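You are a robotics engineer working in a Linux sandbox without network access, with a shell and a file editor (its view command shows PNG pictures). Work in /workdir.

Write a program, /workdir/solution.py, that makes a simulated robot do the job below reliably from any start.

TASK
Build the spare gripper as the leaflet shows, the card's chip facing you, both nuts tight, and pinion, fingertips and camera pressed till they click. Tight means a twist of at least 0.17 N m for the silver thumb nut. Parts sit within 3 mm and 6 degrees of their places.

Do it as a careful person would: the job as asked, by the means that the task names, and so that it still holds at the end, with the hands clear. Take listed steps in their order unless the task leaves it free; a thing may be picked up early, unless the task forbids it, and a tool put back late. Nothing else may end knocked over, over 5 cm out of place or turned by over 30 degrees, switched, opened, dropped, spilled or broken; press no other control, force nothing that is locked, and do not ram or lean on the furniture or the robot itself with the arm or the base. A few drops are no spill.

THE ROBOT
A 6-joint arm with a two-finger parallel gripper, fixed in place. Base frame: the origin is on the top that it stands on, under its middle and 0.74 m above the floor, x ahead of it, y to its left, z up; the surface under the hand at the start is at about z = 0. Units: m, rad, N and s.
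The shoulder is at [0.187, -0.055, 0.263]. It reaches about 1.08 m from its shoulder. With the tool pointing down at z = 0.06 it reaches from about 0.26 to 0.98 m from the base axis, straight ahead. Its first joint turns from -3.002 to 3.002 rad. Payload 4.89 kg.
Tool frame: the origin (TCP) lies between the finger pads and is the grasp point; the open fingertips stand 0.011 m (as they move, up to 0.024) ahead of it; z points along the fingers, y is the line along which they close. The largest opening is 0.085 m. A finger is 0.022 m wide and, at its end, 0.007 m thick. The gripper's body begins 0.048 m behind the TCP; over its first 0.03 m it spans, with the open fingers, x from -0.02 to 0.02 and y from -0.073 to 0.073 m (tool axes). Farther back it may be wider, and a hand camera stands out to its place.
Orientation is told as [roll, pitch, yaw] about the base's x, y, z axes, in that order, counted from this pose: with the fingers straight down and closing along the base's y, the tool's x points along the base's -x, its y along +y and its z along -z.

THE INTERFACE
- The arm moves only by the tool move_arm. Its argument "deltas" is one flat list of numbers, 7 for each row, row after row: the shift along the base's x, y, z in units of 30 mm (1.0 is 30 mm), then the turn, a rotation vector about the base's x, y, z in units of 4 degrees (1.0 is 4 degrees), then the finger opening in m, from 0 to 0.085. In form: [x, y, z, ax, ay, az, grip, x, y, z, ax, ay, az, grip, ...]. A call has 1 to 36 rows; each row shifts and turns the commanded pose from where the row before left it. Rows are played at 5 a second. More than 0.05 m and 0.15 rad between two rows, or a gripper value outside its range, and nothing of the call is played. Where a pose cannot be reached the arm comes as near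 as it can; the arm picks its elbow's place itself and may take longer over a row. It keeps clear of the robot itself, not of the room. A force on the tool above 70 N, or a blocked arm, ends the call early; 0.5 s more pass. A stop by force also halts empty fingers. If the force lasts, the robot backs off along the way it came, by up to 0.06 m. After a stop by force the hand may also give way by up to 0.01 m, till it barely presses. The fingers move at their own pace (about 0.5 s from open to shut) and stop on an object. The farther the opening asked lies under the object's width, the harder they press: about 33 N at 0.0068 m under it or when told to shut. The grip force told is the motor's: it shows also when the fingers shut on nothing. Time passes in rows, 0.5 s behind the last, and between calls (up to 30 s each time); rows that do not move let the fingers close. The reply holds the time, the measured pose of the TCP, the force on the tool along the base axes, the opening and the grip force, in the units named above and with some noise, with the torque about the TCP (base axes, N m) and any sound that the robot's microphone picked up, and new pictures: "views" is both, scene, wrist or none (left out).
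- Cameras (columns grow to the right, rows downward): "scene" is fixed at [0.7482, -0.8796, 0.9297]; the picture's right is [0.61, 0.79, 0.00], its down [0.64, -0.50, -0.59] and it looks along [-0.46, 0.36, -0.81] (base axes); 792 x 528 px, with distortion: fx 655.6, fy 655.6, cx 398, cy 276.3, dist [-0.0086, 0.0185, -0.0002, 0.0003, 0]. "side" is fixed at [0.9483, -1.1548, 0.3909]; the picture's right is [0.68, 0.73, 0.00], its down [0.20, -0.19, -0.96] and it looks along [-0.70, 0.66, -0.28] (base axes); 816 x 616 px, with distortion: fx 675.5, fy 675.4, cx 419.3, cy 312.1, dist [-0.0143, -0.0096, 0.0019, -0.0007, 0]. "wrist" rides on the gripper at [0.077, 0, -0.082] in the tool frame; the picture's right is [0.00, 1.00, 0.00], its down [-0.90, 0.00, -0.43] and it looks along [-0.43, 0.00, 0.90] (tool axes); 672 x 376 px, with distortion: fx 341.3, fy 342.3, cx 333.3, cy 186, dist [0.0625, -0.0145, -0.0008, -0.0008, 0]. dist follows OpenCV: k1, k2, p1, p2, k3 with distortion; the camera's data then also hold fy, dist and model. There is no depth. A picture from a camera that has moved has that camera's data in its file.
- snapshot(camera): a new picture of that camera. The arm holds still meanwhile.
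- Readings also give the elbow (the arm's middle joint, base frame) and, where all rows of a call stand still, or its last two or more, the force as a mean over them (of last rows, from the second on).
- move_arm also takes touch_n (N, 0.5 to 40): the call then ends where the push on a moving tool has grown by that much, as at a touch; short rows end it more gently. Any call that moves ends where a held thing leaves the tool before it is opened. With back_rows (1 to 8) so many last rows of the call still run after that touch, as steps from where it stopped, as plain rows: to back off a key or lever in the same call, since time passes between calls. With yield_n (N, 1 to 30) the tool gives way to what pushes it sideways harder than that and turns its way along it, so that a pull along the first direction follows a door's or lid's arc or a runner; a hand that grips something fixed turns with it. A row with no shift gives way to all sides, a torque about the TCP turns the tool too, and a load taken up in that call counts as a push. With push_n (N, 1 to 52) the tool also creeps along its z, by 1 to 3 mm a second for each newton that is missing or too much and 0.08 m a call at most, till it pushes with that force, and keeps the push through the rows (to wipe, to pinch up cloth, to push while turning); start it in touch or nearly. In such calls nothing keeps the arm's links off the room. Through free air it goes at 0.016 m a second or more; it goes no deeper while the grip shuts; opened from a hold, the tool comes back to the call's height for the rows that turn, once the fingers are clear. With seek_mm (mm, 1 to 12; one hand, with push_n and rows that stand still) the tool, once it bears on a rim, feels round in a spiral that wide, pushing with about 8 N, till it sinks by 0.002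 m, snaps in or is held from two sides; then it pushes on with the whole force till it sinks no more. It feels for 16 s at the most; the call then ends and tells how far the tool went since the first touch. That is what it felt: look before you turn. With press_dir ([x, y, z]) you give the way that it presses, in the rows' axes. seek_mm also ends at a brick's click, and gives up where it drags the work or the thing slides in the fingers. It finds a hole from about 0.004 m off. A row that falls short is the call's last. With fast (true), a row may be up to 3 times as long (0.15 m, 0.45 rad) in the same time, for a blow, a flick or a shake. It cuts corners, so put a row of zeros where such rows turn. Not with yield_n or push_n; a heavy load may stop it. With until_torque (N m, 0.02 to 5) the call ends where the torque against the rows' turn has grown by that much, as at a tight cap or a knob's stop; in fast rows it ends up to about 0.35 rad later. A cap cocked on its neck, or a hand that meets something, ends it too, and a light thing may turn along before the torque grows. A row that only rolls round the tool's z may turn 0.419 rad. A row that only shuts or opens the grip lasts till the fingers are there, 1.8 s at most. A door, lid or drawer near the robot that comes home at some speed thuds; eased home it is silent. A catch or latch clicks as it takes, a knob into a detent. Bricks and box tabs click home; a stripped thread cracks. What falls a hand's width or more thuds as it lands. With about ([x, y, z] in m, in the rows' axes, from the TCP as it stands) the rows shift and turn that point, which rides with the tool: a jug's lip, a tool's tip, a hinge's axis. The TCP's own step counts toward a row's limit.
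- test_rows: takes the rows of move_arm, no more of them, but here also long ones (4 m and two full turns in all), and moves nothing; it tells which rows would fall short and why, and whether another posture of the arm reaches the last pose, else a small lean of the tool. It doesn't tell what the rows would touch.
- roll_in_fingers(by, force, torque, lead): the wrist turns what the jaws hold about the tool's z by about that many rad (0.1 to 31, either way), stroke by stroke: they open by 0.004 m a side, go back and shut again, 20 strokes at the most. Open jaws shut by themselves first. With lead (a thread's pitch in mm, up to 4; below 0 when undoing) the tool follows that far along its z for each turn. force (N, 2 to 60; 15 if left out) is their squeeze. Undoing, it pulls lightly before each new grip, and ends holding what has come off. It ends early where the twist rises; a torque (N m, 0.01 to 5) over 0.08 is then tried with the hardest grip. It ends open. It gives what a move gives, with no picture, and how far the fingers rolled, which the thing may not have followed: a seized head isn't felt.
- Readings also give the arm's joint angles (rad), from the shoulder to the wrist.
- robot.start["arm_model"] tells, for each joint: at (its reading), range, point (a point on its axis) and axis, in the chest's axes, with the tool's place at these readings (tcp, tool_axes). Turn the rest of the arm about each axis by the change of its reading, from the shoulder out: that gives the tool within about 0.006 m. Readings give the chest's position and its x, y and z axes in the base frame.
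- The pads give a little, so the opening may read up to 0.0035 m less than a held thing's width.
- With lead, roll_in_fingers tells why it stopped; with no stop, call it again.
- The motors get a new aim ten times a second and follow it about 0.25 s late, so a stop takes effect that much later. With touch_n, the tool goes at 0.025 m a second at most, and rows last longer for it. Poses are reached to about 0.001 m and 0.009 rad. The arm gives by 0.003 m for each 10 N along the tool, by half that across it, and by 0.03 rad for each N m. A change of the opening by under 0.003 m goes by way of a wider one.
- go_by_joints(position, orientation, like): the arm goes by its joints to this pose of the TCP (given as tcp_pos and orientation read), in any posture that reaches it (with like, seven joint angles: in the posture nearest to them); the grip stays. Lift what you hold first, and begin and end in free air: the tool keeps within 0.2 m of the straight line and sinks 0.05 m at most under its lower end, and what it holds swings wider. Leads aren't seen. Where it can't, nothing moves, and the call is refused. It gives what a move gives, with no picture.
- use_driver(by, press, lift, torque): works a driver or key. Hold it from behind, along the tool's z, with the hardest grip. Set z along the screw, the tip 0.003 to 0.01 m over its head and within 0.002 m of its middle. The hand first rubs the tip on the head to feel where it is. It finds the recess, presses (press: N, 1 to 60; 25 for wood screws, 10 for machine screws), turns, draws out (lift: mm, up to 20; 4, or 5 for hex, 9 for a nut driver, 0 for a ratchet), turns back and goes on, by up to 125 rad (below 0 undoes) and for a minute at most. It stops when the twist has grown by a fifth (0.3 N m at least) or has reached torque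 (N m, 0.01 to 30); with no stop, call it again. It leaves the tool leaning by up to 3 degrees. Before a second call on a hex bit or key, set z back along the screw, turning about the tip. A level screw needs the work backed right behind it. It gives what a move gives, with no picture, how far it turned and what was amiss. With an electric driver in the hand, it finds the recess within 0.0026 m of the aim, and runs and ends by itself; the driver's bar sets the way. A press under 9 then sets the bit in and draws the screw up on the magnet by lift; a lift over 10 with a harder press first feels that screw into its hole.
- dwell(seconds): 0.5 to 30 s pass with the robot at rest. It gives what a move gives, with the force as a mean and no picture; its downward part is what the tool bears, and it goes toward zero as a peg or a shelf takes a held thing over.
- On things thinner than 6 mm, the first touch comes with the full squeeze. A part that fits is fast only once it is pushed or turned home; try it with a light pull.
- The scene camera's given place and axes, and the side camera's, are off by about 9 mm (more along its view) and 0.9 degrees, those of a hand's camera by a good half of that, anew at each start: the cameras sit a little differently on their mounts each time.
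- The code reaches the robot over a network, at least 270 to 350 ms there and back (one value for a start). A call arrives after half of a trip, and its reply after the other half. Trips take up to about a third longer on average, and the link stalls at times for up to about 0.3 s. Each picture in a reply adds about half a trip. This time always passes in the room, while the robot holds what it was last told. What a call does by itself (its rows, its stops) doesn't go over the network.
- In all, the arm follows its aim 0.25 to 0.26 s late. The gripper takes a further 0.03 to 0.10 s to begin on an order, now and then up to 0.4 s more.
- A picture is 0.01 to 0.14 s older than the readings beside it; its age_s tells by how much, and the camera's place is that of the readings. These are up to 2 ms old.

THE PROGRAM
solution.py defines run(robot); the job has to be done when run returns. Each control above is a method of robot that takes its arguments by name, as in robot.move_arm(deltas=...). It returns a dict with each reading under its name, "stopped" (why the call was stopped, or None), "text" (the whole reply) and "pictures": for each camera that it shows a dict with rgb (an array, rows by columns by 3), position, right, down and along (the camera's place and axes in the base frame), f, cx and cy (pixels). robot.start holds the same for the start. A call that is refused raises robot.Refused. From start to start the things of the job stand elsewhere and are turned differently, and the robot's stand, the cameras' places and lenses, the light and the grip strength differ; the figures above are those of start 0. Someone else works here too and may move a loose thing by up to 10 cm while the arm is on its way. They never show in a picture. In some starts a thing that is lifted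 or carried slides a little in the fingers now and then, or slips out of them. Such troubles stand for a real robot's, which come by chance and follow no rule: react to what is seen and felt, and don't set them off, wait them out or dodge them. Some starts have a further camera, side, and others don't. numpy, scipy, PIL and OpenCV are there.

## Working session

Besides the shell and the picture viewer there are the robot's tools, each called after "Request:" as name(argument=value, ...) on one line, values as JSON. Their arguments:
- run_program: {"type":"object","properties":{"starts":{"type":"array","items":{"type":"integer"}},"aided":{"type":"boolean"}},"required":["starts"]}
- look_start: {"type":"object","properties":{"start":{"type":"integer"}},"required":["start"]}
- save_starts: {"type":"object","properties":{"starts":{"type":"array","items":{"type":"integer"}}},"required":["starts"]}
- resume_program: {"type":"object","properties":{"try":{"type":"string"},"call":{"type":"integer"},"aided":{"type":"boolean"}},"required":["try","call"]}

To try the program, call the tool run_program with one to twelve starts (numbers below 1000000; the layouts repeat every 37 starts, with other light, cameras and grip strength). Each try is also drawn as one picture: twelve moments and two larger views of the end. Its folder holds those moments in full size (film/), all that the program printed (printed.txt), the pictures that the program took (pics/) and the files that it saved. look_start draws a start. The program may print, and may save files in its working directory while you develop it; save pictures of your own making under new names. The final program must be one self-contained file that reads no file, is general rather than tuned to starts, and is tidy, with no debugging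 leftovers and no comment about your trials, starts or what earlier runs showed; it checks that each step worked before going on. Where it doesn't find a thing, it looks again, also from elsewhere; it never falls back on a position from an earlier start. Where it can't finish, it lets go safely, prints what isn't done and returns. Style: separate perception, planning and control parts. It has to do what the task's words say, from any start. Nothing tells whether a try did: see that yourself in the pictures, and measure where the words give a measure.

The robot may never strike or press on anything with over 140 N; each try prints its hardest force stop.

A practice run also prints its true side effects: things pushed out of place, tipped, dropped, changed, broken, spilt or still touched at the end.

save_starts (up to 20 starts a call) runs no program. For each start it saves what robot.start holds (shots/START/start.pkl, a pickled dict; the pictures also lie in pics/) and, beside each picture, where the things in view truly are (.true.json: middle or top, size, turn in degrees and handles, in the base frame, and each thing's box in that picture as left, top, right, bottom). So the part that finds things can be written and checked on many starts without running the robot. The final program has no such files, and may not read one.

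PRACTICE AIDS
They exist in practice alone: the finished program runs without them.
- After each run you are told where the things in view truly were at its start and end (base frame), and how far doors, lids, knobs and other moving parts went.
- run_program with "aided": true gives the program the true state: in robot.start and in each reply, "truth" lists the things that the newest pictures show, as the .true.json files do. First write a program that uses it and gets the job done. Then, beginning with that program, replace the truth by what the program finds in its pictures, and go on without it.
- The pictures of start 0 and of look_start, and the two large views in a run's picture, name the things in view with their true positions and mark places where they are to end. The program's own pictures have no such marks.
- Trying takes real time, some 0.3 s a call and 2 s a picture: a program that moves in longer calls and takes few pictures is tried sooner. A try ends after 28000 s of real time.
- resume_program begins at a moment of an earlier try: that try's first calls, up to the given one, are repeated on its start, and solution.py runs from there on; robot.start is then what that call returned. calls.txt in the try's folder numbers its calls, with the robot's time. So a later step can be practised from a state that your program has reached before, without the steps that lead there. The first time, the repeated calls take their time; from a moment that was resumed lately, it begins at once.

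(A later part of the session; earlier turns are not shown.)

```bash
cd /workdir; ls; wc -l src/*
```

```text
dev
pics
runs
shots
solution.py
src
start0
tmp
   102 src/10_geometry.py
   155 src/20_shape.py
   191 src/30_kit.py
   528 src/40_perception.py
   518 src/50_planning.py
   196 src/60_arm.py
   192 src/65_lookout.py
   397 src/70_job.py
  2279 total
```

```bash
cd /workdir; cat src/10_geometry.py src/20_shape.py
```

```text
"""Builds the spare gripper as its leaflet shows.

The file has five parts: geometry, the shapes of the kit, perception, planning and control.
Lengths are in metres and angles in radians, except in the drawings of the shapes (millimetres).
A pose is a 4 x 4 matrix.
"""
import heapq
import itertools
import re
from dataclasses import dataclass, field, replace
from functools import cached_property, lru_cache, partial

import cv2
import numpy as np
from scipy.spatial import ConvexHull
from scipy.spatial.distance import cdist
from scipy.spatial.transform import Rotation

# ======================================================================================
# Geometry
# ======================================================================================

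MM = 1e-3
DEG = np.pi / 180


def pose(position=(0, 0, 0), turn=(0, 0, 0)):
    """The pose with this position and this rotation vector."""
    result = np.eye(4)
    result[:3, :3] = cv2.Rodrigues(np.array(turn, float))[0]
    result[:3, 3] = position
    return result


def upright(x, y, z=0.0, yaw=0.0):
    return pose((x, y, z), (0, 0, yaw))


def inverse(frame):
    result = np.eye(4)
    result[:3, :3] = frame[:3, :3].T
    result[:3, 3] = -frame[:3, :3].T @ frame[:3, 3]
    return result


def apply(frame, points):
    return np.asarray(points, float) @ frame[:3, :3].T + frame[:3, 3]


def shifted(frame, shift):
    result = frame.copy()
    result[:3, 3] += shift
    return result


def raised(frame, height):
    return shifted(frame, (0, 0, height))


def turn_between(start, end):
    """The rotation vector, in the outer axes, that takes one pose's axes to another's."""
    return Rotation.from_matrix(end[:3, :3] @ start[:3, :3].T).as_rotvec()


def alike(first, second, way, turn):
    return norm(first[:3, 3] - second[:3, 3]) < way and norm(turn_between(first, second)) < turn


def yaw_of(frame):
    return float(np.arctan2(-frame[0, 1], frame[1, 1]))


def slant_of(frame):
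    """How far a thing's z is from pointing up."""
    return float(np.arccos(np.clip(frame[2, 2], -1, 1)))


def lean_of(tool):
    """How far the fingers are from pointing down."""
    return np.pi - slant_of(tool)


def wrap(angle, period=2 * np.pi):
    return (angle + period / 2) % period - period / 2


def norm(vectors):
    return np.sqrt(np.einsum("...k,...k", vectors, vectors))


def unit(vectors):
    return vectors / np.maximum(norm(vectors)[..., None], 1e-12)


FINGERS_DOWN = pose(turn=(0, np.pi, 0))


def tool_pose(position, yaw=0.0, pitch=0.0):
    """Fingers down, closing along the base's y at yaw 0; pitch leans them about that line."""
    return upright(*position, yaw) @ pose(turn=(0, pitch, 0)) @ FINGERS_DOWN


# ======================================================================================
# Shapes: unions of convex solids, with the edges that a camera can see of them
# ======================================================================================

@dataclass
class Solid:
    corners: np.ndarray
    colour: str
    edges: list = field(default_factory=list)
    cylinder: tuple = None

    def planes(self):
        return np.unique(np.round(ConvexHull(self.corners).equations, 7), axis=0)


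def loft(lower, upper, colour):
    """The solid between two polygons whose corners correspond."""
    lower, upper = np.array(lower, float) * MM, np.array(upper, float) * MM
    edges = []
    for i in range(len(lower)):
        edges += [(lower[i - 1], lower[i]), (upper[i - 1], upper[i]), (lower[i], upper[i])]
    return Solid(np.vstack([lower, upper]), colour, edges)


def rectangle(x, y, length, width, z):
    return [(x + a * length / 2, y + b * width / 2, z) for a, b in ((-1, -1), (1, -1), (1, 1), (-1, 1))]


def box(x, y, length, width, bottom, top, colour):
    return loft(rectangle(x, y, length, width, bottom), rectangle(x, y, length, width, top), colour)


def circle(x, y, diameter, z, sides=16):
    angles = (np.arange(sides) + 0.5) * 2 * np.pi / sides
    return np.c_[x + diameter / 2 * np.cos(angles), y + diameter / 2 * np.sin(angles), np.full(sides, z)]


def cylinder(x, y, diameter, bottom, top, colour):
    corners = np.vstack([circle(x, y, diameter, bottom), circle(x, y, diameter, top)])
    return Solid(corners * MM, colour, cylinder=tuple(np.array([x, y, diameter / 2, bottom, top]) * MM))


class Shape:
    """Solids, and outlines on their faces (the rims of holes), sampled for matching with pictures."""

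    def __init__(self, solids, outlines=(), spacing=1.5):
        self.solids = solids
        self.spacing = spacing * MM
        self.corners = np.vstack([solid.corners for solid in solids])
        self.low, self.high = self.corners.min(0), self.corners.max(0)
        self.middle = (self.low + self.high) / 2
        self.radius = norm(self.corners - self.middle).max()
        self._stack_planes()
        self._sample_edges([np.array(outline, float) * MM for outline in outlines])

    def _stack_planes(self):
        planes = [solid.planes() for solid in self.solids]
        self.planes = np.zeros((len(planes), max(map(len, planes)), 4), np.float32)
        self.planes[:, :, 3] = -1
        for i, rows in enumerate(planes):
            self.planes[i, :len(rows)] = rows

    def _steps(self, length, least=1):
        count = max(least, int(length / self.spacing))
        return (np.arange(count) + 0.5) / count

    def _line(self, start, end):
        along = self._steps(norm(end - start))[:, None]
        return np.c_[start + along * (end - start), np.tile(unit(end - start), (len(along), 1))]

    def _ring(self, x, y, radius, z):
        angles = self._steps(2 * np.pi * radius, 12) * 2 * np.pi
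        cos, sin, zero = np.cos(angles), np.sin(angles), 0 * angles
        return np.c_[x + radius * cos, y + radius * sin, z + zero, -sin, cos, zero]

    def _sample_edges(self, outlines):
        samples = [self._line(outline[i - 1], outline[i]) for outline in outlines for i in range(len(outline))]
        flanks = []
        for solid in self.solids:
            for start, end in solid.edges:
                line = self._line(start, end)
                samples.append(line[self._is_crease(line[:, :3], line[:, 3:])])
            if solid.cylinder:
                x, y, radius, bottom, top = solid.cylinder
                samples += [self._ring(x, y, radius, z) for z in (bottom, top)]
                heights = bottom + self._steps(top - bottom) * (top - bottom)
                flanks += [(x, y, z, side * radius) for z in heights for side in (-1, 1)]
        self.edge_points, self.edge_tangents = np.hsplit(np.vstack(samples), 2)
        self.flanks = np.array(flanks).reshape(-1, 4)
        self.surface_points = np.vstack([self.corners, self.edge_points, self.flanks[::4, :3]])
        self.sparse_points = np.vstack([self.corners, self.edge_points[::max(1, round(6 * MM / self.spacing))]])

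    @cached_property
    def centre(self):
        """Its centre of mass."""
        volumes = [ConvexHull(solid.corners).volume for solid in self.solids]
        return np.average([solid.corners.mean(0) for solid in self.solids], axis=0, weights=volumes)

    def steady_faces(self, jolt=9 * DEG):
        """The planes of its hull on which it stays lying, even when it is tipped by the jolt."""
        planes = ConvexHull(self.corners).equations
        normals, offsets = planes[:, :3], planes[:, 3]
        depths = -(normals @ self.centre + offsets)[:, None]
        sines = np.sqrt(np.maximum(0, 1 - (normals @ normals.T) ** 2))
        overhangs = (self.centre + depths * normals) @ normals.T + offsets + np.tan(jolt) * depths * sines
        return planes[overhangs.max(1) < 1e-6]

    def _heights(self, points):
        """The height of each point over each face of each solid."""
        normals = self.planes[:, :, :3].reshape(-1, 3)
        heights = points.astype(np.float32) @ normals.T
        return heights.reshape((len(points),) + self.planes.shape[:2]) + self.planes[:, :, 3]

    def distance(self, points):
        """How far, at least, each point lies outside the shape (below zero: inside)."""
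        return self._heights(points).max(2).min(1)

    def _is_crease(self, points, tangents):
        """False where an edge is buried or runs flush between two solids."""
        first = unit(np.cross(tangents, (0.31, 0.52, 0.8)))
        second = np.cross(tangents, first)
        angles = (np.arange(36) * np.pi / 18)[:, None, None]
        probes = points + 0.2 * MM * (np.cos(angles) * first + np.sin(angles) * second)
        inside = (self.distance(probes.reshape(-1, 3)) < 0).reshape(36, -1).sum(0)
        return (abs(inside - 18) > 1) & (inside < 35)

    def _passages(self, points, ends, margin):
        """Where lines from the points (0) through the ends (1) enter and leave each solid, grown by the margin."""
        start = self._heights(points) - np.float32(margin)
        rate = self._heights(ends) - np.float32(margin) - start
        crossing = -start / np.where(abs(rate) < 1e-9, np.float32(1e-9), rate)
        return np.where(rate <= -1e-9, crossing, 0).max(2), np.where(rate > -1e-9, crossing, 1).min(2)

    def hides(self, points, eye, margin=-0.15 * MM):
        """Which of the points the shape, grown by the margin, hides from the eye (all in its frame)."""
        enter, leave = self._passages(points, eye[None], margin)
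        return (np.maximum(enter, 0) < np.minimum(leave, 1)).any(1)

    def way_out(self, points, direction, margin):
        """How far the points must go in a direction till the shape, grown by the margin, lies behind them all."""
        enter, leave = self._passages(points, points + direction, margin)
        return float(leave[np.maximum(enter, 0) < leave].max(initial=0.0))

    def edges(self, eye):
        """Points and tangents of all edges, with the cylinders' flanks as the eye sees them."""
        centres, radii = self.flanks[:, :3], self.flanks[:, 3:]
        toward = (eye - centres) * (1, 1, 0)
        reach = np.maximum(norm(toward)[:, None], abs(radii) + 1e-6)
        toward = toward / reach
        across = np.cross((0, 0, 1), toward)
        flanks = centres + radii ** 2 / reach * toward + radii * np.sqrt(1 - (radii / reach) ** 2) * across
        upward = np.tile((0.0, 0.0, 1.0), (len(flanks), 1))
        return np.vstack([self.edge_points, flanks]), np.vstack([self.edge_tangents, upward])
```

```bash
cd /workdir; cat src/30_kit.py
```

```text
# ======================================================================================
# The kit: each thing stands on z = 0 of its own frame, as it does on the bench
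# ======================================================================================

@dataclass(eq=False)
class Kind:
    name: str
    shape: Shape
    colour: str
    period: float  # the turn about its z after which it is the same again; 0 for a round thing
    reversible: bool = False  # the same when upside down
    stands: bool = True  # steady when set upright on the bench

    @cached_property
    def rests(self):
        """The ways in which it can lie on a level plane through the origin; the first is upright."""
        downs = [(1, 0, 0)]
        downs += [(0, 1, 0)] if self.period > 0 else []
        downs += [(-1, 0, 0), (0, -1, 0)] if self.period > np.pi else []
        downs += [] if self.reversible else [(0, 0, 1)]
        faces = self.shape.steady_faces()
        found = [np.eye(4)]
        for down in downs:
            face = faces[np.argmax(faces[:, :3] @ down)]
            if face[:3] @ down > 0.8:
                turn = Rotation.align_vectors([(0, 0, -1)], [face[:3]])[0]
                found.append(pose((0, 0, -face[3]), turn.as_rotvec()))
        return found


@dataclass(eq=False)
class Thing:
    kind: Kind
    frame: np.ndarray

    @property
    def middle(self):
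        return apply(self.frame, self.kind.shape.middle)

    @property
    def corners(self):
        return apply(self.frame, self.kind.shape.corners)

    def at(self, frame):
        return Thing(self.kind, frame)

    def distance(self, points):
        return self.kind.shape.distance(apply(inverse(self.frame), points))

    def apart_from(self, things):
        """The things, without this one or another estimate of it."""
        return [other for other in things if other.kind is not self.kind or norm(other.middle - self.middle) > 7 * MM]


def draw_housing():
    """x points to the front, y along the racks."""
    solids = [box(0, 0, 97.1, 138.4, 0, 7.3, "silver"), box(3, 0, 130, 47.8, 26.6, 33.2, "dark"),
              cylinder(0, 0, 33, 33.2, 43.3, "dark"), box(56.2, 0, 18.4, 30.5, 33.2, 51.5, "dark"),
              box(-54, 0, 10, 44.9, 33.2, 48.45, "dark")]
    for side in (-1, 1):
        solids += [box(0, side * 59.05, 55.6, 73.5, 26.1, 61.5, "dark"),
                   box(side * 30.9, side * 35, 21.8, 21.6, 46.3, 61.5, "dark"),
                   box(0, side * 44, 24.7, 7.2, 61.5, 65.3, "dark"),
                   cylinder(0, side * 30, 5.5, 61.5, 92.75, "silver"),
                   cylinder(0, side * 87, 4.6, 61.5, 72, "silver"),
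                   cylinder(side * 32, side * 35, 4.6, 61.5, 72, "silver")]
        for end in (-1, 1):
            solids += [cylinder(end * 40.3, side * 59.9, 9.3, 7.3, 11.9, "silver"),
                       box(end * 25.9, side * 64.05, 3.8, 27.5, 61.5, 65.4, "dark")]
    mouths = [circle(0, 0, 26.1, 43.3, 32), rectangle(56.2, 0, 9.5, 20.75, 51.5), rectangle(-54, 0, 2.5, 36.9, 48.45)]
    return Shape(solids, mouths, spacing=2.5)


def draw_sleeve(diameter, height, bore, colour):
    return Shape([cylinder(0, 0, diameter, 0, height, colour)], [circle(0, 0, bore, z) for z in (0, height)], 1.0)


def draw_motor():
    return Shape([cylinder(0, 0, 24.6, 0, 15.5, "silver"), cylinder(0, 0, 24.6, 15.5, 27.5, "brass"),
                  cylinder(0, 0, 3.8, 27.5, 36.3, "silver")])


def draw_rack():
    return Shape([box(-57, -0.2, 19.85, 34.4, 0, 14.6, "white"), box(9.9, -12.6, 113.9, 9.65, 0, 9.6, "white"),
                  box(-56.9, 5.5, 11.6, 11.3, 14.6, 30.6, "white")])


def draw_cover():
    holes = [circle(x, 0, 7.2, z) for x in (-30, 30) for z in (0, 7.7)]
    return Shape([box(0, 0, 91.7, 55.7, 0, 7.7, "teal")], holes, spacing=2.0)


def draw_nut():
    return Shape([cylinder(0, 0, 13.6, 0, 6.6, "silver"), cylinder(0, 0, 23.9, 6.6, 16.8, "silver")],
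                 [circle(0, 0, 9.65, 16.8), circle(0, 0, 7.2, 0)], spacing=1.2)


def draw_bracket():
    return Shape([box(0, 0, 19.7, 7.8, 0, 59.2, "silver"), box(0, 0, 27.5, 17, 59.2, 63.4, "silver"),
                  box(0, 0, 15.4, 7.8, 63.4, 72.6, "silver")])


def draw_card():
    """The chip is on the side of -y."""
    return Shape([box(0, 0, 35.8, 1.6, 0, 45.7, "green"), box(0, -1.5, 14, 1.4, 16.4, 30.2, "dark")])


def draw_finger():
    """It leans toward +x."""
    profile = [(-15, 17), (5, 17), (14.85, 46.2), (14.85, 59.35), (-1.1, 59.35)]
    arm = loft(*([(x, y, z) for x, z in profile] for y in (-9.75, 9.75)), "orange")
    return Shape([box(-5, 0, 19.9, 19.5, 0, 17, "orange"), arm, box(6.95, 0, 7.6, 13.4, 59.35, 72.6, "orange")],
                 [rectangle(-5, 0, 12.6, 12.6, 0)])


def draw_fingertip():
    mouth, seam = rectangle(0, 0, 8.6, 14.6, 0), rectangle(0, 0, 15.7, 21.9, 14)
    return Shape([box(0, 0, 15.7, 21.9, 0, 23.15, "dark")], [mouth, seam], spacing=1.2)


def draw_camera():
    lenses = [cylinder(x, 0, 12.3, 27, 29, "silver") for x in (-10, 10)]
    return Shape([box(0, 0, 31.8, 23.4, 0, 10.6, "dark"), box(0, 0, 40.3, 23.4, 10.6, 27, "dark")] + lenses,
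                 [rectangle(0, 0, 16.6, 8.6, 0)])


def draw_holder():
    return Shape([box(0, 0, 140, 50, 0, 7.7, "wood"), box(-35, 0, 48.5, 12.1, 7.7, 23.5, "wood"),
                  box(40, 0, 32, 20, 7.7, 23.5, "wood")], spacing=2.0)


def draw_leaflet():
    """It leans back from its lower edge, toward -x."""
    profile = [(0, 0), (-150.5, 260.7), (-152.6, 259.5), (-2.8, 0)]
    return Shape([loft(*([(x, y, z) for x, z in profile] for y in (-211, 211)), "paper")], spacing=8.0)


def draw_base_plate():
    """The plate that the arm stands on, with the room that the robot keeps round it."""
    return Shape([box(20, -45, 270, 350, 66, 105, "dark")], spacing=4.0)


def draw_palm():
    """The robot's own palm, camera and wrist flange, in the tool's frame."""
    return Shape([box(0, 0, 40, 60, -72, -62, "dark"), box(0, 0, 75, 85, -150, -72, "dark"),
                  box(62, 0, 66, 34, -130, -72, "dark"), box(-50, 0, 30, 40, -140, -95, "dark")], spacing=6.0)


@lru_cache(maxsize=None)
def jaws_at(opening_mm):
    """The robot's own fingers and their links, in the tool's frame."""
    pad, tip = opening_mm / 2, fingertip_lead(opening_mm * MM) / MM
    links = [((22, pad, pad + 7.5, tip), (22, pad, pad + 7.5, tip - 38)),
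             ((15, pad + 6, pad + 13, tip - 4), (27, pad + 2, pad + 32, tip - 48)),
             ((39, pad + 1, pad + 14, tip - 39), (39, 6, 20, -78)),
             ((27, pad + 18, pad + 32, tip - 48), (27, 50, 69, -62 - 0.3 * opening_mm))]
    solids = [loft(*(rectangle(0, side * (inner + outer) / 2, width, outer - inner, z)
                     for width, inner, outer, z in ends), "dark") for ends in links for side in (-1, 1)]
    return Kind("jaws", Shape(solids, spacing=3.0), "dark", np.pi)


def fingertip_lead(opening):
    """How far the fingertips stand ahead of the TCP: each finger swings on a link."""
    return float(np.sqrt(0.0575 ** 2 - (opening / 2 - 0.0057) ** 2) - 0.033)


PALM = Kind("palm", draw_palm(), "dark", 2 * np.pi)
BASE_PLATE = Kind("base plate", draw_base_plate(), "dark", 2 * np.pi)
LEAFLET = Kind("leaflet", draw_leaflet(), "paper", 2 * np.pi)
HOUSING = Kind("housing", draw_housing(), "dark", 2 * np.pi)
HOLDER = Kind("holder", draw_holder(), "wood", 2 * np.pi)
MOTOR = Kind("motor", draw_motor(), "brass", 0)
PINION = Kind("pinion", draw_sleeve(23.5, 8.9, 4.35, "brass"), "brass", 0, reversible=True)
SPACER = Kind("spacer", draw_sleeve(13.7, 11.4, 6.75, "blue"), "blue", 0, reversible=True)
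ROLLER = Kind("roller", draw_sleeve(15.6, 8.3, 6.07, "silver"), "silver", 0, reversible=True)
STOP = Kind("end stop", draw_sleeve(13.85, 13.2, 5.75, "red"), "red", 0, reversible=True)
RACK = Kind("rack", draw_rack(), "white", 2 * np.pi)
COVER = Kind("cover", draw_cover(), "teal", np.pi, reversible=True)
NUT = Kind("thumb nut", draw_nut(), "silver", 0)
BRACKET = Kind("bracket", draw_bracket(), "silver", np.pi, stands=False)
CARD = Kind("card", draw_card(), "green", 2 * np.pi, stands=False)
FINGER = Kind("finger", draw_finger(), "orange", 2 * np.pi)
TIP = Kind("fingertip", draw_fingertip(), "dark", np.pi)
CAMERA = Kind("camera", draw_camera(), "dark", np.pi)
SLOTS = {CARD: (-35, 0, 8), BRACKET: (40, 0, 8)}  # where they stand in the holder


def in_slot(holder, kind):
    return Thing(kind, holder.frame @ pose(np.array(SLOTS[kind]) * MM))
```

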